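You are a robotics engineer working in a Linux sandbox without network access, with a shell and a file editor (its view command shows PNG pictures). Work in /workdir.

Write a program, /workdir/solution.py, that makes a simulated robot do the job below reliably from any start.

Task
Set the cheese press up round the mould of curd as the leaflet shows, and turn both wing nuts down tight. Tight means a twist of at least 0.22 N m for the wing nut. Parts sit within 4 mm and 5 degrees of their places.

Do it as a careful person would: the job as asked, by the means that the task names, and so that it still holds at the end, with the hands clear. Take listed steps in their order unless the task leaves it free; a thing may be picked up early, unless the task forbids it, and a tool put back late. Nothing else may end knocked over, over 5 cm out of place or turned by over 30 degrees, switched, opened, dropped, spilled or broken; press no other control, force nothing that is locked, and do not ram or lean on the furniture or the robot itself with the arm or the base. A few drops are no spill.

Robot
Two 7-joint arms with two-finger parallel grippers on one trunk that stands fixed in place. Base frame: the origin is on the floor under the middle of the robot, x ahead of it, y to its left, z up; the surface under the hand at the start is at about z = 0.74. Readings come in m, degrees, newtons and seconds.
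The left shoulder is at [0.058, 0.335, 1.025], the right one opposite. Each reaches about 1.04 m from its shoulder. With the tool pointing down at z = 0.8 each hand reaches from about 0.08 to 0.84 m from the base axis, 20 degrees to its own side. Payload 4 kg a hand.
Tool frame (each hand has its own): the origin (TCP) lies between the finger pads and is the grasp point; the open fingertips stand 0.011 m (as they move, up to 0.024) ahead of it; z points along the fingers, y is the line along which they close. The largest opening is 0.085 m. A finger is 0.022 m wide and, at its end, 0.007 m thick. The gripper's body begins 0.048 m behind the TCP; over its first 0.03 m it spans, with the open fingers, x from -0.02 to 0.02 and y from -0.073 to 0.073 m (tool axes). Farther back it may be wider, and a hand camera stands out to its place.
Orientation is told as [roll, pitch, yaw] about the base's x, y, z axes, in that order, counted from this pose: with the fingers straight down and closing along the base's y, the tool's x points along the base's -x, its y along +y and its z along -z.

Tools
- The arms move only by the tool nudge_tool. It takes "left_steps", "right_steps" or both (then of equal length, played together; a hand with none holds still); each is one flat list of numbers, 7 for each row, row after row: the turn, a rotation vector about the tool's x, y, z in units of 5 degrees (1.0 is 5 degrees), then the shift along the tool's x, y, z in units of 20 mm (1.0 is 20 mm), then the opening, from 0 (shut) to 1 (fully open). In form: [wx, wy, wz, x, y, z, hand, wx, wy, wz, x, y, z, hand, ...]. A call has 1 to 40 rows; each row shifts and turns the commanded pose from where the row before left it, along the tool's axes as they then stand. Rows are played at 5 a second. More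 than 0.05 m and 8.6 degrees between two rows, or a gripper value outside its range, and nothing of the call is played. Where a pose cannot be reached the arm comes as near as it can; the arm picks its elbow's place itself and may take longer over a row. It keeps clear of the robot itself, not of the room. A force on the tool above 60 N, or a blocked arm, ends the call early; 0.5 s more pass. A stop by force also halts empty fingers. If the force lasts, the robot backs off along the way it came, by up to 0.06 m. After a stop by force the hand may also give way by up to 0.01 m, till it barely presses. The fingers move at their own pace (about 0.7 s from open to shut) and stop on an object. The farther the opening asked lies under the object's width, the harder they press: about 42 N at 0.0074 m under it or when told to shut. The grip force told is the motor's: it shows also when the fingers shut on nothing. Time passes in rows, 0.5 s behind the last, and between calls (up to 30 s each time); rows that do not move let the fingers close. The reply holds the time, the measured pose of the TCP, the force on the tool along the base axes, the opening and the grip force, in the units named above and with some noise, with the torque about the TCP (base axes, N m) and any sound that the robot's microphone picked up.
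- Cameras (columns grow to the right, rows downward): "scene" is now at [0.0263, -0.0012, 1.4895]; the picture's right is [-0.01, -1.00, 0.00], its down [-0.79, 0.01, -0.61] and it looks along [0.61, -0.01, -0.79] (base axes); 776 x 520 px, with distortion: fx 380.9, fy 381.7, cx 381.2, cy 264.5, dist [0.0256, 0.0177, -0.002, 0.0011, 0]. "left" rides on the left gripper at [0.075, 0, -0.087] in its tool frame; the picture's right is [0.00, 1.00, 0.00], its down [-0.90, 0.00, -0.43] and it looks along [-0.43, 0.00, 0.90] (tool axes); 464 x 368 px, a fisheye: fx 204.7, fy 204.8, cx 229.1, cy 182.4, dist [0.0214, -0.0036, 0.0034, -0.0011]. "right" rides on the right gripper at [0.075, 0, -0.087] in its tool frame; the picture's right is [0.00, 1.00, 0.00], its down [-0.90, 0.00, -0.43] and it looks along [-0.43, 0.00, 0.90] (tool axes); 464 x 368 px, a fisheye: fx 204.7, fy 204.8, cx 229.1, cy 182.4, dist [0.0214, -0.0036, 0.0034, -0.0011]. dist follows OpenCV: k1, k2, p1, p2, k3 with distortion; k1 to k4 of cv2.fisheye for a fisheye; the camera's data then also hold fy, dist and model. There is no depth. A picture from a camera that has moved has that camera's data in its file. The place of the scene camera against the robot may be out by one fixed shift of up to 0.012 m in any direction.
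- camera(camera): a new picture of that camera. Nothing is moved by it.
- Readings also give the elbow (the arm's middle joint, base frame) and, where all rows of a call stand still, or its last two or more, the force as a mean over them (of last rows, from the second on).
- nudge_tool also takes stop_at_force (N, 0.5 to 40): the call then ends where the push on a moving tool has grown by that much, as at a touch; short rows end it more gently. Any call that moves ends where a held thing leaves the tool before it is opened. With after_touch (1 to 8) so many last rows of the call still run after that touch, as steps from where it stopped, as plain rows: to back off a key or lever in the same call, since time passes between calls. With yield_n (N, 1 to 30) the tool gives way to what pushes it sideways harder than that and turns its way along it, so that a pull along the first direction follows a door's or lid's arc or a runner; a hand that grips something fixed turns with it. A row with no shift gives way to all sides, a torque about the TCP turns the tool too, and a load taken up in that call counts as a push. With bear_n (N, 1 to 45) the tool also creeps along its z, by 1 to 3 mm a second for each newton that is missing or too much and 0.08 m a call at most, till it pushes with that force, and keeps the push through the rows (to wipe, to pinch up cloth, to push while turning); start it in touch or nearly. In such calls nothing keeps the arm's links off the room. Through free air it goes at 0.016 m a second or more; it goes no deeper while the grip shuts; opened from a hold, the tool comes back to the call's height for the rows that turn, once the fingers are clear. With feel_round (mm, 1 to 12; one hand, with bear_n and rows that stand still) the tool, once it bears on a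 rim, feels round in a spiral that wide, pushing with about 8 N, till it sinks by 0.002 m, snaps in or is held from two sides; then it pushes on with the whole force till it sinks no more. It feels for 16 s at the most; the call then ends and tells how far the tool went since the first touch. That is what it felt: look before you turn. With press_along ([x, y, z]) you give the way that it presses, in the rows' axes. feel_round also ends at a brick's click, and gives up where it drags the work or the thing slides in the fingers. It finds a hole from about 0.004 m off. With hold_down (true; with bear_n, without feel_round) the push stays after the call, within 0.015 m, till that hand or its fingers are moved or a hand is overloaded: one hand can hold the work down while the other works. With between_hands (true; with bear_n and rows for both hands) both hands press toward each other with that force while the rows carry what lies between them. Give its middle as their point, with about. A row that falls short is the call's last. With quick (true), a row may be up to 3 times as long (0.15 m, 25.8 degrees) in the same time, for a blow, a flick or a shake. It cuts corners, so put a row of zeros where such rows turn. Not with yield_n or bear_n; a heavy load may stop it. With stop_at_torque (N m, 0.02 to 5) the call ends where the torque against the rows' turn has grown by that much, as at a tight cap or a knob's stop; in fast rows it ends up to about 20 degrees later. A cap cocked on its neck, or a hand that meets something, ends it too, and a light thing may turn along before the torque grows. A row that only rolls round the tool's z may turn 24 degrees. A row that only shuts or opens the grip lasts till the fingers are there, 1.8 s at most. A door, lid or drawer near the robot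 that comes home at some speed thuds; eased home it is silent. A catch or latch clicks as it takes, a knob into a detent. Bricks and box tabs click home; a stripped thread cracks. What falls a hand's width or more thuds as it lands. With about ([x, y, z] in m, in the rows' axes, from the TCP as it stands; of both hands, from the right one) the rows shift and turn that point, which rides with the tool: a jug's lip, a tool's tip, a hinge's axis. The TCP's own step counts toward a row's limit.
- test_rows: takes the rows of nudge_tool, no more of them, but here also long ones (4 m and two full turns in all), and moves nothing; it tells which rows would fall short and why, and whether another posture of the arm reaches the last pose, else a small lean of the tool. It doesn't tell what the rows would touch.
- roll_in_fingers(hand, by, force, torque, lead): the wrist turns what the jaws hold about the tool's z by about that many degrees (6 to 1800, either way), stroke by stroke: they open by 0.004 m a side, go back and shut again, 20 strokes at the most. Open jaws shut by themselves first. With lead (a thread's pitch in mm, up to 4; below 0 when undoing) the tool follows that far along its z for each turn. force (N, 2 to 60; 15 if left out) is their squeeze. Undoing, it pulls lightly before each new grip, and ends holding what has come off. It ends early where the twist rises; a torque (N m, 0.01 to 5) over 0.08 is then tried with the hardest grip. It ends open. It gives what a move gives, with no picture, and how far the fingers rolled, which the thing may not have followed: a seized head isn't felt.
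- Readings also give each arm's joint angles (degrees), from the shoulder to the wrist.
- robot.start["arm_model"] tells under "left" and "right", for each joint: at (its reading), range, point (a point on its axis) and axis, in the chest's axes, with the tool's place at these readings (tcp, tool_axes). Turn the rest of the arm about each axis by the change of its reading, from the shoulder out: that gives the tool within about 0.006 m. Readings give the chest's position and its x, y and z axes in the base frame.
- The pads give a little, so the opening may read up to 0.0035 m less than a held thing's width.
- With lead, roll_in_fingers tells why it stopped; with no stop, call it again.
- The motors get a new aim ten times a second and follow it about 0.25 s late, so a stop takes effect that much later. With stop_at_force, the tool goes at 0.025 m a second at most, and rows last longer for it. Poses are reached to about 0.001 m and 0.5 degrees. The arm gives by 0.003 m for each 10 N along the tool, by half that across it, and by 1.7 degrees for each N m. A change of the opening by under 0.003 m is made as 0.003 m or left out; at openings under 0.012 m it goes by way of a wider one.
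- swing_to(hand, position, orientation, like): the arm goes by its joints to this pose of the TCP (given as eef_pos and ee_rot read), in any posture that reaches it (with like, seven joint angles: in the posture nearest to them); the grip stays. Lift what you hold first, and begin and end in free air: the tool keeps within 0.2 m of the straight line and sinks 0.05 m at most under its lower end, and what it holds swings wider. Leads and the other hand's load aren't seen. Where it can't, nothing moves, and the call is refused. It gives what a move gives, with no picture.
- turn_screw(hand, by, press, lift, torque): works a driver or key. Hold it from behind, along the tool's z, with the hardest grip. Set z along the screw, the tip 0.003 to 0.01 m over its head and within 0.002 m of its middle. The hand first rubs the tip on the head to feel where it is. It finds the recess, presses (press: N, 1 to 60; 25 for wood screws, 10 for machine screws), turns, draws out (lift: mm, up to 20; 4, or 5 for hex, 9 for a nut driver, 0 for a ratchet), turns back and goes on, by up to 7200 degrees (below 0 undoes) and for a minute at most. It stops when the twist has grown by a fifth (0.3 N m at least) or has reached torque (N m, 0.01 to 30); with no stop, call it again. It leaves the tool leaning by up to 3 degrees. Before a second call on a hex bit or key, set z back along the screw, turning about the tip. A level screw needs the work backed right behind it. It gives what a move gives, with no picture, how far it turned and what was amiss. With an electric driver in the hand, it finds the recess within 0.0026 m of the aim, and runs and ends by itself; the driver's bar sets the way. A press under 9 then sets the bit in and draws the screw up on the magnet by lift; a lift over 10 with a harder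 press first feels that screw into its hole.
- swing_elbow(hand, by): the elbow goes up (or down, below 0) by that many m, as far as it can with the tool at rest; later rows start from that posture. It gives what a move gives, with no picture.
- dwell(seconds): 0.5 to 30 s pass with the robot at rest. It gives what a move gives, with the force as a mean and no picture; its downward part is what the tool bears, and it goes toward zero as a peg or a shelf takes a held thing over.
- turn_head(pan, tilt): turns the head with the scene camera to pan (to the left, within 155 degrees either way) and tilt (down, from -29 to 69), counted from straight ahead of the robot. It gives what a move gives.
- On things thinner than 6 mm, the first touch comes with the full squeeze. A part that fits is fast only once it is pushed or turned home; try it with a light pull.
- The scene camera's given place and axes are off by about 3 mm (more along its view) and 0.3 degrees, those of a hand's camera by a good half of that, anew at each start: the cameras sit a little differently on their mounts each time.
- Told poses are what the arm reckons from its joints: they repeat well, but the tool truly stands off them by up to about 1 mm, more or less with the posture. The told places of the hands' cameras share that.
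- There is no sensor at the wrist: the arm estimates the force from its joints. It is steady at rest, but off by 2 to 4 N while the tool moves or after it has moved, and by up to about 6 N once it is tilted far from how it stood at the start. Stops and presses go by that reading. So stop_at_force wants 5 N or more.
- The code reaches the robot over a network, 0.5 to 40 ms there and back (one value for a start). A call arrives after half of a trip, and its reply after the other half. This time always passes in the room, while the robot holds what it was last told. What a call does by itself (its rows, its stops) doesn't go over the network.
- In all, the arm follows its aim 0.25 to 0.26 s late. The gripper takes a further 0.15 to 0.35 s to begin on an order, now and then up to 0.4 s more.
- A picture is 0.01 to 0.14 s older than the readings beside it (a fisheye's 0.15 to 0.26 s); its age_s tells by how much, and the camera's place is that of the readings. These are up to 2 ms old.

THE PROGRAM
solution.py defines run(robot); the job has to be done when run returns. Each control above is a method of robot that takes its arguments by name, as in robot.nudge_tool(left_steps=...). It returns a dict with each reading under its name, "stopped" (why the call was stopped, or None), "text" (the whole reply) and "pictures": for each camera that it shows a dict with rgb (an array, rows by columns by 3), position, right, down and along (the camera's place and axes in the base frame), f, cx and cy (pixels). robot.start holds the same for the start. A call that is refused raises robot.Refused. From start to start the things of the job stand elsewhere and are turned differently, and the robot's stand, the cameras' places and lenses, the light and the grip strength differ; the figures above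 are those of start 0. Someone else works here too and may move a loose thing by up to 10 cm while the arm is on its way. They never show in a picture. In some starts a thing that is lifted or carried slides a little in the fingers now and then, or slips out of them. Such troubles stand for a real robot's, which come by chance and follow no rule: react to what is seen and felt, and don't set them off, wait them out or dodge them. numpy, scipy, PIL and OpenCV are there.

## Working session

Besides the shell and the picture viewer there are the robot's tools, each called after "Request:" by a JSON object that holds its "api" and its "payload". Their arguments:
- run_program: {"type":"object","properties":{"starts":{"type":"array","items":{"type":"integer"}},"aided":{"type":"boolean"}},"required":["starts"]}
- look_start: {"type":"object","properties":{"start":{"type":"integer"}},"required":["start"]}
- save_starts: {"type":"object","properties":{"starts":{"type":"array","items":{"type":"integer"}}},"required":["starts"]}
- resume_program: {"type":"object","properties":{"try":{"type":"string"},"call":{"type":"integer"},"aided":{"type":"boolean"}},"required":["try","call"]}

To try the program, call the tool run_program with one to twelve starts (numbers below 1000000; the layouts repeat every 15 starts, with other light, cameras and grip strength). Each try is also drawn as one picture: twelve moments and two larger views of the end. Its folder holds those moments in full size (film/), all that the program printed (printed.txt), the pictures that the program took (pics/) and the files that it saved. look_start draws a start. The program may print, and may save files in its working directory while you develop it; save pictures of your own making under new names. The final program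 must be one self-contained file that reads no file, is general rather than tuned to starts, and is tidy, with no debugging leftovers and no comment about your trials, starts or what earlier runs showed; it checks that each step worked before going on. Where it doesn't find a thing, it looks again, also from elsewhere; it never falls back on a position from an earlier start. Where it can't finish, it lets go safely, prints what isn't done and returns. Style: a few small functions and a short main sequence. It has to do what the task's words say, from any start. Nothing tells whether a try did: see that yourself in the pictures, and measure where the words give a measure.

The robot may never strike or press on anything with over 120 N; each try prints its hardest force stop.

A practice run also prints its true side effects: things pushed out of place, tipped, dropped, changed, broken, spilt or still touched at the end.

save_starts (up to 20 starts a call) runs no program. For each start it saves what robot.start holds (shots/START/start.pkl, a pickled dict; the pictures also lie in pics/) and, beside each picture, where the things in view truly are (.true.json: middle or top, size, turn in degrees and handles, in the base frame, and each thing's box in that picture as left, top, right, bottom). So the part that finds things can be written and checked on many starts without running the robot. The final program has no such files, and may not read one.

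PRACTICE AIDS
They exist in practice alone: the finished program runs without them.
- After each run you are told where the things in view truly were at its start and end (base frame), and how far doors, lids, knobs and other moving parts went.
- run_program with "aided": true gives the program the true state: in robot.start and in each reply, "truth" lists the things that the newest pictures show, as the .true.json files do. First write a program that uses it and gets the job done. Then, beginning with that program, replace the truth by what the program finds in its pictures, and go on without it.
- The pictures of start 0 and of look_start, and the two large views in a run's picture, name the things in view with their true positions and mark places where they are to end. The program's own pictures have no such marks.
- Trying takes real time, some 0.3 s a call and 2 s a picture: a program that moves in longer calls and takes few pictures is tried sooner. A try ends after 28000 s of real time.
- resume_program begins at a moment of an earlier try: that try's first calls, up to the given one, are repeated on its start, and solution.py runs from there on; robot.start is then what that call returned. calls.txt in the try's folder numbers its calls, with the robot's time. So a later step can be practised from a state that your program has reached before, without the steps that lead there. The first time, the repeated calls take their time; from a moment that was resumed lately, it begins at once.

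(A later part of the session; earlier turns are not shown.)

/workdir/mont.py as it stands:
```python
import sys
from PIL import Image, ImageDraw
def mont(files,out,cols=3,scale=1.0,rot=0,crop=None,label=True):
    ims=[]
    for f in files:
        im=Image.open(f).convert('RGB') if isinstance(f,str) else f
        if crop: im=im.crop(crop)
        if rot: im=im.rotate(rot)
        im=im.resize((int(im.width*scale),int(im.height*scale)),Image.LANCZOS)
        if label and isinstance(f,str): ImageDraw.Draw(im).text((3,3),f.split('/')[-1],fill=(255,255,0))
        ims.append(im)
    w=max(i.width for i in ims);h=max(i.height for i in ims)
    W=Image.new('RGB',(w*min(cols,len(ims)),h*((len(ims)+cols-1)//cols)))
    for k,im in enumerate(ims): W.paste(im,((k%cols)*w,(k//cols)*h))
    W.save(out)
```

```bash
cd /workdir; cat src/c0_outline.py src/c_parts.py src/d_view.py
```

```text
# ---------------------------------------------------------------- outlines
# An outline is an array of points, each with its tangent and the way that the surface beside it faces.

def ring(radius, z, x=0.0, foot=False):
    out = level(np.linspace(0, 360, int(20 + 1200 * radius), endpoint=False))
    return np.stack([radius * out + [x, 0, z], np.cross(UP, out), out - 0.15 * UP if foot else UP + 0 * out], 1)


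def path(corners, z, step=0.001, foot=False):
    """Straight edges from corner to corner, anticlockwise."""
    rows = []
    for a, b in zip(corners, corners[1:]):
        a, b = np.array([*a, z]), np.array([*b, z])
        count = int(np.ceil(np.linalg.norm(b - a) / step))
        face = np.cross(unit(b - a), UP) - 0.15 * UP if foot else UP
        rows += [(a + (b - a) * (k + 0.5) / count, unit(b - a), face) for k in range(count)]
    return np.array(rows)


def rectangle(x, y, z, step, foot=False):
    return path([(x, y), (-x, y), (-x, -y), (x, -y), (x, y)], z, step, foot)


def drum(radius, height, *rings):
    return np.vstack([ring(radius, height), ring(radius, 0, foot=True), *(ring(*r) for r in rings)])


def bar(width, height):
    return np.vstack([rectangle(0.108, width / 2, height, 0.004), rectangle(0.108, width / 2, 0, 0.004, foot=True),
                      ring(0.0052, height, ROD_SPAN), ring(0.0052, height, -ROD_SPAN)])


def mirrored(outline, signs):
    return np.vstack([outline, outline * signs])


WING = np.array([(1.5, 8.3), (-4.5, 8.3), (-7.2, 8.3), (-5, 16), (4, 20.5), (11, 19), (11, 12.5), (1.5, 8.3)]) / 1000
LYING_NUT_OUTLINE = mirrored(np.vstack([path(WING[2:], 0.0103), path([(-0.011, 0.008), (-0.011, 0)], 0.014),
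                                        path([(0.0005, 0.007), (0.0005, 0)], 0.014)]), [1, -1, 1])
WING_TOP = path([(0.0125, -0.002), (0.0195, -0.002), (0.0195, 0.002), (0.0125, 0.002)], 0.022)
NUT_OUTLINE = np.vstack([ring(0.0082, 0.0115), ring(0.0045, 0.0115), mirrored(WING_TOP, [-1, 1, 1])])
BOARD_OUTLINE = rectangle(0.1145, 0.0795, BOARD - TABLE - 0.002, 0.004)
TIP_OUTLINE = ring(0.0038, 0.0)


# ---------------------------------------------------------------- parts and plans

@dataclass(eq=False)
class Kind:
    """A sort of part. Its frame lies in the middle of its foot, x along its length."""
    name: str
    outline: np.ndarray
    radius: float
    height: float
    seat: float
    width: float
    bite: float
    grips: tuple = ((0, 0),)
    tilts: tuple = (25, 12, 37, 48)
    length: float = 0.0
    symmetry: int = 15
    gap: float = 0.020


@dataclass(eq=False)
class Part:
    kind: Kind
    frame: np.ndarray

    @property
    def place(self):
        return self.frame[:3, 3]


DISH = Kind('whey dish', drum(0.0645, 0.020), 0.0645, 0.020, 0.0300, 0.003, 0.009, ((0, 0.063), (0, -0.063)), (15, 28, 40), gap=0.012)
MOULD = Kind('cheese mould', drum(0.0485, 0.060), 0.0485, 0.060, 0.0340, 0.003, 0.042, ((0, 0.047), (0, -0.047)), (15, 28, 40), gap=0.016)
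DISC = Kind('yellow pressing disc', drum(0.044, 0.008, (0.0105, 0.031)), 0.044, 0.031, 0.0680, 0.019, 0.013)
BLOCK = Kind('red pusher block', drum(0.021, 0.036), 0.021, 0.036, 0.0780, 0.042, 0.012)
WOOD_BAR = Kind('wooden pressing bar', bar(0.034, 0.018), 0.017, 0.018, 0.1140, 0.034, 0.003, ((0, 0), (0.02, 0)), (20, 10, 30), 0.108, 180)
SPRING = Kind('spring', drum(0.0095, 0.032, (0.0062, 0.032)), 0.0095, 0.032, 0.1320, 0.019, 0.012)
METAL_BAR = Kind('metal top bar', bar(0.028, 0.010), 0.014, 0.010, 0.1640, 0.028, 0.0012, ((0, 0),), (20, 10, 30, 42), 0.108, 180)
COLLAR = Kind('brass collar', drum(0.0106, 0.009, (0.0052, 0.009)), 0.0105, 0.009, 0.1740, 0.021, 0.0012)
NUT = Kind('wing nut', NUT_OUTLINE, 0.0083, 0.022, 0.1900, 0.0166, 0.002, ((0, 0),), (20, 10, 30), 0.021, 180)
LYING_NUT = Kind('lying wing nut', LYING_NUT_OUTLINE, 0.021, 0.017, 0.0, 0.042, 0.0015, ((0.004, 0),), (-30, -38, 0, 25, 40), 0.0, 360)

FINGER = np.array([[0.006, 0.004, -0.005, 0.005], [-0.006, 0.004, -0.005, 0.005],
                   [0.0, 0.009, -0.025, 0.012], [0.0, 0.018, -0.050, 0.015]])
BODY = np.array([[0, 0.05, -0.068, 0.022], [0, -0.05, -0.068, 0.022], [0, 0, -0.07, 0.024], [0, 0, -0.11, 0.042],
                 [0, 0, -0.16, 0.047], [0, 0, -0.21, 0.047], [0, 0, -0.26, 0.047], [0, 0, -0.31, 0.05],
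                 [0.075, 0, -0.10, 0.026], [0.05, 0.025, -0.165, 0.03], [0.05, -0.025, -0.165, 0.03]])


def hold_at(point, heading, tilt, width):
    """The tool over a point, with the fingers' lowest corner at the point's height."""
    tool, lean = tool_pose([0, 0, 0], heading, tilt), np.sin(np.radians(tilt))
    end = apply(tool, [-0.014 * lean, 0, fingertip(width)])
    return shifted(tool, point + UP * (0.011 - 0.014 * abs(lean)) * abs(lean) - end)


def holds(kind):
    """The ways to hold a part, as tool poses in its frame; the favoured ones come first."""
    leans = [(0, tilt) for tilt in kind.tilts]
    if kind is LYING_NUT:
        leans = [(180, 60), (180, 52)] + leans + [(180, tilt) for tilt in (0, 25, 40)]
    return [(hold_at(np.array([*grip, kind.bite]), heading, tilt, kind.width), 0.4 * rank + 20 * abs(grip[0]))
            for rank, (heading, tilt) in enumerate(leans) for grip in kind.grips]


def spins(frame, step):
    return [frame @ pose(yaw=yaw) for yaw in range(0, 360, step)]


def posts(part):
    """A part as upright cylinders: rows of x, y, radius, top."""
    kind = part.kind
    end = max(kind.length - kind.radius, 0)
    return [[*apply(part.frame, [x, 0, 0])[:2], kind.radius, part.place[2] + kind.height]
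            for x in np.linspace(-end, end, 1 + 2 * int(end / 0.012))]


def crowding(tool, opening, obstacles):
    """How near the hand comes to the obstacles and the table (0 is well clear)."""
    finger = FINGER + [0, opening / 2, fingertip(opening), 0]
    balls = np.vstack([BODY, finger, finger * [1, -1, 1, 1]])
    centres = apply(tool, balls[:, :3])
    aside = np.linalg.norm(centres[:, None, :2] - obstacles[:, :2], axis=-1) - obstacles[:, 2]
    clear = np.hypot(np.maximum(aside, 0), np.maximum(centres[:, 2:] - obstacles[:, 3], 0)).min(1)
    clear[:len(BODY)] = np.minimum(clear, centres[:, 2] - TABLE)[:len(BODY)]
    return beyond(0.014, clear - balls[:, 3], 0.004).sum()


@dataclass
class Plan:
    cost: float
    arm: Arm
    hold: np.ndarray
    source: np.ndarray
    goal: np.ndarray


def plan_move(arms, part, goals, obstacles):
    """Chooses the arm, the hold and the turn of the part at both ends."""
    kind = part.kind

    def easiest(arm, hold, frames, opening, rise):
        def cost(frame):
            tool = frame @ hold
            others = obstacles[np.linalg.norm(obstacles[:, :2] - frame[:2, 3], axis=1) > 0.006]
            high = shifted(tool, UP * max(0.03, rise - frame[2, 3]))
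            return crowding(tool, opening, others) + max(arm.best_posture(t)[1] for t in (tool, high))
        return min(((cost(frame), frame) for frame in frames), key=lambda c: c[0])

    plans = []
    for arm in arms:
        for hold, liking in holds(kind):
            take, source = easiest(arm, hold, spins(part.frame, kind.symmetry), kind.width + kind.gap, TABLE)
            if take < 200:
                rise = ROD_TIP + 0.015 if goals[0][2, 3] > TABLE + 0.1 else TABLE
                put, goal = easiest(arm, hold, goals, kind.width + 0.008, rise)
                plans.append(Plan(liking + take + put, arm, hold, source, goal))
    return min(plans, key=lambda plan: plan.cost, default=None)


# ---------------------------------------------------------------- pictures

class View:
    """A picture with its camera's model, corrected for the error of its mount."""

    def __init__(self, picture, tool=None, mount_error=None):
        self.picture, self.tool = picture, tool
        self.rgb = picture['rgb'].astype(np.float32)
        self.mount(mount_error)

    def mount(self, error):
        left, _, right = np.linalg.svd([self.picture[axis] for axis in ('right', 'down', 'along')])
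        self.axes, self.centre = left @ right, np.array(self.picture['position'])
        if error is not None:
            self.centre = self.centre + self.tool[:3, :3] @ error[:3]
            self.axes = Rotation.from_rotvec(self.tool[:3, :3] @ error[3:]).apply(self.axes)
        return self

    def project(self, points):
        p = self.picture
        x, y, z = np.moveaxis((points - self.centre) @ self.axes.T, -1, 0)
        if p['model'] == 'fisheye':
            radius = np.hypot(x, y) + 1e-12
            angle = np.arctan2(radius, z)
            scale = angle * np.polyval([*p['dist'][::-1], 1], angle ** 2) / radius
            u, v = x * scale, y * scale
        else:
            k1, k2, p1, p2, k3 = p['dist']
            x, y = x / np.maximum(z, 1e-3), y / np.maximum(z, 1e-3)
            r2 = x * x + y * y
            scale = np.polyval([k3, k2, k1, 1], np.minimum(r2, 3))
            u = x * scale + 2 * p1 * x * y + p2 * (r2 + 2 * x * x)
            v = y * scale + 2 * p2 * x * y + p1 * (r2 + 2 * y * y)
        return np.stack([u * p['f'] + p['cx'], v * p['fy'] + p['cy']], -1)

    @cached_property
    def edges(self):
        """The colour gradients' tensor at twice the picture's size, on a scale that ignores the exposure."""
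        image = cv2.resize(np.sqrt(self.rgb + 8), None, fx=2, fy=2, interpolation=cv2.INTER_CUBIC)
        image = cv2.GaussianBlur(image / np.sqrt(np.percentile(self.rgb, 70) + 8), (0, 0), 1.2)
        gx, gy = (cv2.Sobel(image, cv2.CV_32F, *d, scale=0.25) for d in ((1, 0), (0, 1)))
        return np.stack([(gx * gx).mean(-1), (gx * gy).mean(-1), (gy * gy).mean(-1)], -1)

    def edge_strength(self, pixels, normals):
        """How sharply the picture changes along the normals, less what it does across them."""
        xx, xy, yy = np.moveaxis(sample(self.edges, 2 * pixels + 0.5), -1, 0)
        along = xx * normals[..., 0] ** 2 + 2 * xy * normals[..., 0] * normals[..., 1] + yy * normals[..., 1] ** 2
        return np.maximum(np.sqrt(np.abs(along)) - np.sqrt(np.abs(xx + yy - along)), 0)

    def trace(self, outline, frame):
        """The points of an outline that face the camera, and their normals in the picture."""
        points = apply(frame, outline[:, 0])
        tangents, faces = (outline[:, k] @ frame[:3, :3].T for k in (1, 2))
        shown = np.sum(faces * (self.centre - points), 1) > 0
        along = self.project(points + 1e-4 * tangents) - self.project(points)
        return outline[shown, 0], unit(along[shown, ::-1] * [1, -1])

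    def match(self, outline, frame, shifts=np.zeros((1, 3))):
        """How well an outline lies on the picture's edges (0 to 1), for each shift."""
        points, normals = self.trace(outline, frame)
        strength = self.edge_strength(self.project(apply(frame, points) + shifts[:, None]), normals)
        return np.mean(strength / (strength + 0.04), 1)

    def nearest_edges(self, outline, frame, reach):
        """For the points of an outline: the edge found within reach pixels, and its weight."""
        points, normals = self.trace(outline, frame)
        pixels, steps = self.project(apply(frame, points)), np.arange(-reach, reach + 0.01, 0.125)
        strength = self.edge_strength(pixels[:, None] + steps[:, None] * normals[:, None], normals[:, None])
        peaks = np.zeros_like(strength)
        peaks[:, 1:-1] = strength[:, 1:-1] * (strength[:, 1:-1] >= np.maximum(strength[:, 2:], strength[:, :-2]))
        best = (peaks * np.exp(-(steps / reach) ** 2)).argmax(1)
        height = peaks[np.arange(len(best)), best]
        return points, normals, pixels + steps[best, None] * normals, height / (height + 0.04)


def sample(image, pixels):
    pixels = np.clip(pixels, -9, 9999).astype(np.float32)
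    return cv2.remap(image, pixels[..., 0], pixels[..., 1], cv2.INTER_LINEAR)


def moved(frame, change):
    """A frame shifted and turned by six numbers, in its own axes."""
    step = pose(change[:3])
    step[:3, :3] = Rotation.from_rotvec(change[3:]).as_matrix()
    return frame @ step


def adjust(scene, doubt):
    """Least squares on edges. scene(x) gives (view, outline, frame) rows; doubt is the spread of each x."""
    doubt, x = np.array(doubt, float), np.zeros(len(doubt))
    for reach in (2.5, 1.5, 1.0):
        found = [view.nearest_edges(outline, frame, reach) for view, outline, frame in scene(x * doubt)]

        def misfit(x):
            errors = np.concatenate([weights * np.sum((view.project(apply(frame, points)) - edges) * normals, 1)
                                     for (view, _, frame), (points, normals, edges, weights)
                                     in zip(scene(x * doubt), found)]) / (0.2 * reach)
            return np.r_[np.sign(errors) * np.sqrt(np.log1p(errors ** 2)) / 2, x]

        x = least_squares(misfit, x, max_nfev=15).x
    return x * doubt


def fit(view, outline, frame, reach, doubt, yaws=(0,)):
    """Lays an outline on the picture, within reach of a frame. Gives the frame and the match."""
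    step = np.linalg.norm(frame[:3, 3] - view.centre) / view.picture['f']
    grid = np.arange(-int(reach / step), int(reach / step) + 1) * step
    shifts = np.array([(x, y, 0) for x in grid for y in grid if np.hypot(x, y) <= reach])
    frames = [frame @ pose(yaw=yaw) for yaw in yaws]
    matches = np.array([view.match(outline, turned, shifts) for turned in frames])
    turn, shift = np.unravel_index(matches.argmax(), matches.shape)
    frame = shifted(frames[turn], shifts[shift])
    frame = moved(frame, adjust(lambda x: [(view, outline, moved(frame, x))], doubt))
    return frame, view.match(outline, frame)[0]
```

```bash
cd /workdir; cat src/x_aided.py; cat src/x_nut.py; cat dev.py; cat t2.py; cat vw.py
```

```text
import pickle
np.set_printoptions(precision=4, suppress=True, linewidth=170)
KINDS=[DISH,MOULD,DISC,BLOCK,WOOD_BAR,SPRING,METAL_BAR,COLLAR,NUT]
N=[0]
def shot(arm,tag,cam=None,**kw):
    r=arm.robot.camera(camera=cam or arm.name); N[0]+=1
    pickle.dump(dict(pic=r['pictures'][cam or arm.name],tag=tag,tool=arm.pose,w=arm.width,side=arm.name,truth=r.get('truth'),**kw),open(f'v{N[0]:03d}_{tag}.pkl','wb'))
    return r['truth']
def say(a,tag):
    print(tag,a.name,'t',a.reply['time_s'],'p',a.pose[:3,3],'err',np.round((a.pose-a.aim)[:3,3]*1000,1),'F',a.force,'M',a.moment,'w',a.width,'j',np.round(a.joints),(a.reply['stopped'] or '')[:60])
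def to_part(t):
    k=[k for k in KINDS if k.name==t['name']]
    if not k: return None
    k=k[0]; c=t['centre']
    if k is NUT and t['tilt']>60: return Part(LYING_NUT,pose([c[0],c[1],t['foot_top_z'][0]],t['yaw']-90))
    return Part(k,pose([c[0],c[1],c[2]-k.height/2],t['yaw']))
def near(truth,name,c):
    L=[t for t in truth if t['name']==name.replace('lying ','')]
    if not L: print('   NOT LISTED',name); return None
    return min(L,key=lambda t:np.linalg.norm(np.array(t['centre'])-c))
def brief(t): return t and (t['name'],t['centre'],t['yaw'],t['tilt'],t['foot_top_z'])
LAST=[dict(name='cheese press base',centre=[.61,0,0],yaw=-90,tilt=0,foot_top_z=0)]
def base_of(truth):
    LAST.extend(t for t in truth if t['name']=='cheese press base'); t=LAST[-1]
    return pose([*t['centre'][:2],TABLE],t['yaw']+180)
def press_posts(base):
    o=[[*apply(base,[x,y,0])[:2],0.04,BOARD] for x in (-.08,-.04,0,.04,.08) for y in (-.045,.045)]
    return o+[[*apply(base,[x,0,0])[:2],0.005,ROD_TIP] for x in (-ROD_SPAN,ROD_SPAN)]
class World: pass
def obstacles(W,part):
    return np.array(press_posts(W.base)+[p for q in W.parts if q is not part for p in posts(q)]+W.fixed)
def take(W,part,goals):
    for k in range(3):
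        plan=plan_move(W.arms,part,goals,obstacles(W,part)); a=plan.arm; kind=part.kind
        tool=plan.source@plan.hold
        print('plan',kind.name,round(plan.cost,1),a.coordinates(tool),a.coordinates(plan.goal@plan.hold))
        for b in W.arms:
            if b is not a and b.aim[0,3]>0.4: b.park()
        a.opening=min(OPEN,kind.width+kind.gap+0.02)
        a.travel(shifted(tool@pose([0,0,-0.04]),UP*0.04)); say(a,'hover')
        T=shot(a,'pick_'+kind.name.split()[-1]); t=near(T,kind.name,part.place) or near(shot(a,'scene','scene'),kind.name,part.place); new=to_part(t) if t else part
        d=new.place-part.place; part.frame=new.frame
        if np.linalg.norm(d)<0.01: break
    tool=shifted(tool,d*[1,1,0])
    a.opening=kind.width+kind.gap
    a.move(shifted(tool,UP*0.035)); a.move(tool,step=0.008); say(a,'at')
    a.grip(0); say(a,'shut')
    a.move(shifted(tool,UP*0.04),step=0.015); say(a,'lift')
    print('   ',brief(near(a.reply['truth'],kind.name,part.place)))
    return plan
def put(W,part,plan):
    a=plan.arm; kind=part.kind; tool=plan.goal@plan.hold
    co=a.coordinates(tool); top=shifted(tool,UP*(ROD_TIP+0.012-plan.goal[2,3]))
    off=-0.035*level(co[3]) if not kind.length else -0.04*level(0)
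    a.travel(shifted(top,off)); say(a,'look')
    T=shot(a,'put_'+kind.name.split()[-1],hold=plan.hold)
    t=near(T,kind.name,a.pose[:3,3])
    if t is None or np.linalg.norm(t['centre']-a.pose[:3,3])>0.09: t=near(shot(a,'scene','scene'),kind.name,a.pose[:3,3])
    if t is None or np.linalg.norm(t['centre']-a.pose[:3,3])>0.09: t=dict(name='guess',centre=(a.pose@np.linalg.inv(plan.hold))[:3,3],yaw=0,tilt=0,foot_top_z=0)
    print('   ',brief(t),'expected',(a.pose@np.linalg.inv(plan.hold))[:3,3])
    b=base_of(T); goal=b@np.linalg.inv(W.base)@plan.goal; W.base=b
    d=(goal[:3,3]-t['centre'])*[1,1,0]
    tool=shifted(tool,(a.pose[:3,3]+d-tool[:3,3])*[1,1,0])
    entry=ROD_TIP-goal[2,3] if goal[2,3]>TABLE+0.1 else {DISC:0.025,BLOCK:0.023}.get(kind,0.01)
    if entry<0.1 and goal[2,3]<TABLE+0.1: a.move(shifted(a.aim,d))
    a.settle(shifted(tool,UP*(entry+0.004))); say(a,'over')
    T=shot(a,'over_'+kind.name.split()[-1],hold=plan.hold); print('   ',brief(near(T,kind.name,a.pose[:3,3])))
    a.move(shifted(a.aim,-UP*(entry+0.004+0.006)),step=0.002,stop_at_force=6); say(a,'down')
    print('    depth vs plan',round((a.pose[2,3]-tool[2,3])*1000,1),brief(near(a.reply['truth'],kind.name,a.pose[:3,3])))
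    a.grip(kind.width+0.010)
    a.move(shifted(a.aim,UP*0.03),step=0.015); a.opening=0.07 if kind.width>0.01 else a.opening
    a.move(shifted(a.aim,UP*0.05-0.02*level(co[3])))
    T=shot(a,'set_'+kind.name.split()[-1]); t=near(T,kind.name,goal[:3,3]); print('   SET',brief(t),base_of(T)[:2,3],LAST[-1]['yaw'])
    W.parts.remove(part)
def stand(W,part):
    goals=[pose([part.place[0],part.place[1],TABLE+0.011],yaw,-90)@pose([0,0,-0.0085]) for yaw in range(0,360,15)]
    plan=take(W,part,goals); a=plan.arm; tool=plan.goal@plan.hold
    a.travel(shifted(tool,UP*0.03)); shot(a,'held_lying',hold=plan.hold)
    a.move(shifted(tool,UP*0.004)); a.move(shifted(tool,-UP*0.001),step=0.002,stop_at_force=6); say(a,'stood')
    a.grip(0.06); a.move(shifted(a.aim,UP*0.05)); t=near(shot(a,'stood'),'wing nut',part.place); print('   ',brief(t))
    new=to_part(t); part.kind,part.frame=new.kind,new.frame
def run(robot):
    W=World(); W.arms=[Arm(robot,'left'),Arm(robot,'right')]
    for a in W.arms: a.opening=OPEN; a.park(); say(a,'park')
    base_of(robot.start['truth']); T=shot(W.arms[0],'scene','scene'); W.base=base_of(T)
    W.parts=[p for p in map(to_part,T) if p]
    lf=([t for t in T if t['name']=='leaflet']+[dict(centre=[.9,.29,0],yaw=-90)])[0]; print(lf); L=pose(lf['centre'],lf['yaw'])
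    W.fixed=[[*apply(L,[x,y,0])[:2],0.02,z] for x in np.linspace(-.2,.2,15) for y,z in ((-.076,.8),(-.05,.9),(-.02,1.0))]
    for a in W.arms:
        for h,t in ((0,25),(-80*a.side,25),(80*a.side,25)):
            c=W.base[:3,3]*[1,1,0]+UP*1.03-0.035*level(h); tool=tool_pose(c,h,t)
            a.travel(a.lifted(tool)); say(a,'cal'); shot(a,'cal')
        a.park()
    for kind in KINDS:
        ps=sorted([p for p in W.parts if p.kind is kind or (kind is NUT and p.kind is LYING_NUT)],key=lambda p:-p.place[1])
        for p,x in zip(ps,(ROD_SPAN,-ROD_SPAN) if len(ps)==2 else (0,)):
            if p.kind is LYING_NUT: stand(W,p)
            goals=spins(W.base@pose([x,0,kind.seat]),180 if kind.length>0.1 else 15)
            put(W,p,take(W,p,goals))
    for a in W.arms: a.park()
    shot(a,'scene','scene')
def still(a):
    a.read(a.robot.dwell(seconds=0.6)); return a.moment[2]
def run(robot):
    arms=[Arm(robot,'left'),Arm(robot,'right')]
    for a,y in zip(arms,(0.088,-0.088)):
        T=shot(a,'scene','scene'); c=np.array([0.61,y,0.94]); t=near(T,'wing nut',c); print(brief(t))
        mid=azimuth_of(c-a.shoulder)
        h=mid+110+((t['yaw']-mid-110+90)%180-90)
        z=0.930+0.003+fingertip(0.022)
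        a.opening=0.05
        a.travel(tool_pose([0.61,y,z+0.05],mid,0))
        a.move(tool_pose([0.61,y,z+0.05],h,0),turn=22)
        a.settle(tool_pose([0.61,y,z],h,0)); say(a,'down')
        done=False
        for k in range(16):
            a.grip(0.022); p=a.aim[:3,3]
            if k<10:
                a.move(tool_pose(p,h-110,0),turn=23); a.move(tool_pose(p,h-219,0),turn=23)
                print(k,brief(near(a.reply['truth'],'wing nut',c)),a.reply['time_s'])
            else:
                for d in range(39,220,15):
                    a.move(tool_pose(p,h-d,0),turn=8); m1=still(a); w=a.width; t=near(a.reply['truth'],'wing nut',c); yaw=a.coordinates(a.pose)[3]
                    a.grip(0.028); m2=still(a)
                    mb=near(a.reply['truth'],'metal top bar',c)
                    print(k,d,'dM',round(m1-m2,3),'m',m1,'w',w,'hand',round(yaw,1),t['yaw'],t['foot_top_z'],'bar',mb['yaw'],mb['tilt'],mb['centre'],a.force,a.reply.get('sound'))
                    if abs(m1-m2)>0.33: done=True; break
                    a.grip(0.022)
            a.grip(0.05)
            if done: break
            a.move(tool_pose(p,h-110,0),turn=23); a.move(tool_pose(p-UP*0.0006,h,0),turn=23)
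        print(a.reply['text'])
        a.move(shifted(a.aim,UP*0.05)); T=shot(a,'nut_after')
        for t in T: print('   ',brief(t))
        a.park()
import glob,pickle,time
exec(''.join(open(f'/workdir/src/{n}.py').read() for n in ('a_head','b_arm','c0_outline','c_parts','d_view','x_lib')))
from PIL import Image, ImageDraw
from mont import mont
def load(f): return pickle.load(open(f,'rb'))
def draw(view,items,half=None,s=4,label=''):
    uv=np.vstack([view.project(apply(fr,view.trace(o,fr)[0])) for o,fr in items[:1]])
    c=(uv.max(0)+uv.min(0))/2; h=half or (uv.max(0)-uv.min(0)).max()/2+10
    x0,y0=np.round(c-h).astype(int); n=int(2*h); s=300/n
    im=Image.fromarray(view.picture['rgb']).crop((x0,y0,x0+n,y0+n)).resize((300,300),Image.BICUBIC); d=ImageDraw.Draw(im)
    for (o,fr),col in zip(items,((255,0,0),(0,255,255),(255,255,0))):
        for u,v in (view.project(apply(fr,view.trace(o,fr)[0]))-[x0,y0]+0.5)*s: d.ellipse([u-1,v-1,u+1,v+1],fill=col)
    d.text((2,2),label,fill=(255,255,0)); return im
FLAT=[0.005,0.005,0,0,0,0.1]
def calib(views,base,tips=True):
    def scene(x):
        b=moved(base,np.r_[x[6:8],0,0,0,x[8]])
        return [(v.mount(x[:6]),BOARD_OUTLINE,b) for v in views]
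    x=adjust(scene,[.002]*3+[.0005]*3+[.01,.01,.05])
    return x
exec(open('dev.py').read())
B=pose([.61,0,TABLE],90)
for run in ('010_start1','010_start0'):
  for side in ('left','right'):
    D=[d for d in map(load,sorted(glob.glob(f'runs/{run}/*cal.pkl'))) if d['side']==side]
    V=[View(d['pic'],d['tool']) for d in D]
    for v in V:
        t=time.time(); f,m=fit(v,BOARD_OUTLINE,B,0.006,[.005,.005,.005,0,0,.1]); print(run,side,(f-B)[:3,3]*1000,round(azimuth_of(f[:,0]),2),round(m,2),round(time.time()-t,2))
    x=calib(V,B); print('  cal',x*1000)
    for f in sorted(glob.glob(f'runs/{run}/*_put_*.pkl')+glob.glob(f'runs/{run}/*_set_*.pkl')):
        d=load(f)
        if d['side']!=side: continue
        v=View(d['pic'],d['tool'],x[:6]); fr,m=fit(v,BOARD_OUTLINE,B,0.004,FLAT)
        out=f"     {f[-20:]:22} board {np.round((fr-B)[:2,3]*1000,1)} {azimuth_of(fr[:,0]):.2f} {m:.2f}"
        for sx in (1,-1):
            T=B@pose([sx*ROD_SPAN,0,ROD_TIP-TABLE])
            ang=np.degrees(np.arccos(unit(v.centre-T[:3,3])[2]))
            if ang<35: t,m=fit(v,TIP_OUTLINE,T,0.002,[.002,.002,0,0,0,0]); out+=f" tip{sx} {ang:.0f}deg {np.round((t-T)[:2,3]*1000,1)} {m:.2f}"
        print(out)
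import pickle,glob,sys,numpy as np
from PIL import Image, ImageDraw
from mont import mont
def load(f): return pickle.load(open(f,'rb'))
def im(f,crop=None,s=1.0):
    i=Image.fromarray(load(f)['pic']['rgb'])
    if crop: i=i.crop(crop)
    i=i.resize((int(i.width*s),int(i.height*s)),Image.BICUBIC)
    ImageDraw.Draw(i).text((3,3),f.split('/')[-1],fill=(255,255,0))
    return i
if __name__=='__main__':
    fs=sum([sorted(glob.glob(g)) for g in sys.argv[1].split(',')],[])
    s=float(sys.argv[2]) if len(sys.argv)>2 else 1.0
    cols=int(sys.argv[3]) if len(sys.argv)>3 else 4
    crop=eval(sys.argv[4]) if len(sys.argv)>4 else None
    mont([im(f,crop,s) for f in fs],'pics/a.png',cols)
```

```bash
cd /workdir; ls runs/010_start1; python3 t2.py; python3 vw.py 'runs/010_start1/v00[1-9]*.pkl,runs/010_start1/v01[0-2]*.pkl' 0.9 4
```

```text
calls.txt
film
film.png
pics
printed.txt
solution.py
v001_scene.pkl
v002_cal.pkl
v003_cal.pkl
v004_cal.pkl
v005_cal.pkl
v006_cal.pkl
v007_cal.pkl
v008_pick_dish.pkl
v009_put_dish.pkl
v010_over_dish.pkl
v011_set_dish.pkl
v012_pick_mould.pkl
v013_put_mould.pkl
v014_over_mould.pkl
v015_set_mould.pkl
v016_pick_disc.pkl
v017_put_disc.pkl
v018_over_disc.pkl
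v019_set_disc.pkl
v020_pick_block.pkl
v021_put_block.pkl
v022_over_block.pkl
v023_set_block.pkl
v024_pick_bar.pkl
v025_put_bar.pkl
v026_over_bar.pkl
v027_set_bar.pkl
v028_pick_spring.pkl
v029_put_spring.pkl
v030_over_spring.pkl
v031_set_spring.pkl
v032_pick_spring.pkl
v033_put_spring.pkl
v034_over_spring.pkl
v035_set_spring.pkl
v036_pick_bar.pkl
v037_put_bar.pkl
v038_over_bar.pkl
v039_set_bar.pkl
v040_pick_collar.pkl
v041_put_collar.pkl
v042_over_collar.pkl
v043_set_collar.pkl
v044_pick_collar.pkl
v045_put_collar.pkl
v046_over_collar.pkl
v047_set_collar.pkl
v048_pick_nut.pkl
v049_held_lying.pkl
v050_stood.pkl
v051_pick_nut.pkl
v052_put_nut.pkl
v053_over_nut.pkl
v054_set_nut.pkl
v055_pick_nut.pkl
v056_held_lying.pkl
v057_stood.pkl
v058_pick_nut.pkl
v059_put_nut.pkl
v060_over_nut.pkl
v061_set_nut.pkl
v062_scene.pkl
010_start1 left [ 1.2118  3.3568 -0.2131] 90.06 0.78 0.16
010_start1 left [3.0657 0.4609 0.1443] 90.02 0.77 0.11
010_start1 left [-2.7446  1.9944  0.572 ] 89.91 0.67 0.12
  cal [-0.899   2.8458 -0.3218  0.0171  0.0543 -0.1103  0.6145 -0.1309  0.2566]
     t1/v009_put_dish.pkl   board [1.  0.4] 89.64 0.38 tip1 34deg [ 0.3 -2. ] 0.21 tip-1 34deg [0.8 1.6] 0.30
     t1/v011_set_dish.pkl   board [-0.6  1. ] 89.98 0.64
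     /v029_put_spring.pkl   board [0.2 1.9] 89.99 0.71 tip1 4deg [-0.8  1.6] 0.81
     /v031_set_spring.pkl   board [-0.3  1. ] 89.93 0.66 tip1 2deg [-1.3  0.7] 0.83
     /v041_put_collar.pkl   board [1.4 1.3] 90.09 0.69 tip1 4deg [-1.7  1.8] 0.68
     /v043_set_collar.pkl   board [0.3 1.2] 90.03 0.66 tip1 1deg [-0.2  0.2] 0.74
     rt1/v052_put_nut.pkl   board [0.7 1. ] 89.95 0.59 tip1 24deg [ 0.7 -0.6] 0.44
     rt1/v054_set_nut.pkl   board [0.6 1.4] 89.92 0.67 tip1 4deg [0.9 0.6] 0.74
010_start1 right [0.4529 3.465  2.9355] 89.96 0.8 0.09
010_start1 right [-2.7209  0.5215  3.8284] 89.82 0.78 0.09
010_start1 right [3.4297 0.105  3.6222] 89.84 0.68 0.09
  cal [-1.5783  3.1436  3.0063 -0.097  -0.0268 -0.0921 -0.0742 -0.3157 -1.5124]
     1/v013_put_mould.pkl   board [1.8 0. ] 89.79 0.49 tip1 26deg [ 1.3 -1. ] 0.38 tip-1 31deg [ 0.9 -1.1] 0.04
     1/v015_set_mould.pkl   board [-0.6 -2. ] 90.02 0.67
     t1/v017_put_disc.pkl   board [1.4 1.8] 90.03 0.56 tip1 30deg [-1.1  1. ] 0.74 tip-1 28deg [-0.4  0.7] 0.52
     t1/v019_set_disc.pkl   board [-0.1 -0.5] 90.04 0.64
     1/v021_put_block.pkl   board [-0.7  0.6] 90.06 0.57 tip1 31deg [-1.9 -1.5] 0.54 tip-1 28deg [-1.1  0.2] 0.44
     1/v023_set_block.pkl   board [-1.5 -0.5] 90.18 0.65
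     rt1/v025_put_bar.pkl   board [ 1.1 -1.4] 90.07 0.33 tip1 24deg [ 0.8 -1.5] 0.39
     rt1/v027_set_bar.pkl   board [ 0.5 -0.2] 89.90 0.67 tip1 29deg [1.5 0. ] 0.62
     /v033_put_spring.pkl   board [ 1.4 -0.5] 89.81 0.70 tip-1 4deg [ 1.1 -1.5] 0.73
     /v035_set_spring.pkl   board [ 0.3 -0.1] 90.04 0.68 tip-1 3deg [1.3 0.5] 0.74
     rt1/v037_put_bar.pkl   board [ 1.  -0.7] 89.15 0.47 tip1 24deg [ 0.1 -1.7] 0.29
     rt1/v039_set_bar.pkl   board [ 0.5 -0.2] 90.02 0.67 tip1 22deg [0.9 0.1] 0.36 tip-1 30deg [ 1.3 -0.3] 0.46
     /v045_put_collar.pkl   board [ 1.8 -0.6] 90.00 0.66 tip-1 4deg [ 0.4 -2. ] 0.68
     /v047_set_collar.pkl   board [-0.6 -1.1] 89.98 0.68 tip-1 2deg [ 0.1 -1.9] 0.71
     rt1/v059_put_nut.pkl   board [1.  0.1] 89.75 0.64 tip-1 26deg [ 0.9 -0.6] 0.58
     rt1/v061_set_nut.pkl   board [ 0.7 -0.1] 89.88 0.70 tip-1 11deg [-0.1 -1.8] 0.56
010_start0 left [ 0.4908  1.685  -0.0106] 89.89 0.8 0.09
010_start0 left [ 2.1929  0.6765 -0.5407] 89.99 0.79 0.1
010_start0 left [-1.373   0.9857 -0.1471] 89.86 0.69 0.09
  cal [ 0.094   1.6633 -0.3963 -0.015  -0.0172  0.0281  0.3751 -0.4461 -1.5489]
     t0/v009_put_dish.pkl   board [ 4.  -0.6] 89.80 0.42 tip1 34deg [ 0.1 -0.1] 0.19 tip-1 34deg [2.1 1.5] 0.38
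     t0/v011_set_dish.pkl   board [-0.8  1.6] 89.93 0.66
010_start0 right [ 0.8755 -0.41   -2.0125] 89.91 0.77 0.09
010_start0 right [-1.5221  1.9931 -2.3791] 89.91 0.76 0.09
010_start0 right [-0.4039 -3.143  -1.4203] 89.8 0.68 0.1
  cal [-1.4463  0.5201 -2.6522  0.013  -0.0493 -0.0822 -0.7259  1.4731 -1.876 ]
     0/v013_put_mould.pkl   board [-0.4 -0.4] 89.63 0.46 tip1 26deg [-0.4 -0.7] 0.35 tip-1 30deg [2.4 0.3] 0.35
     0/v015_set_mould.pkl   board [-0.9 -1.8] 89.88 0.65
```

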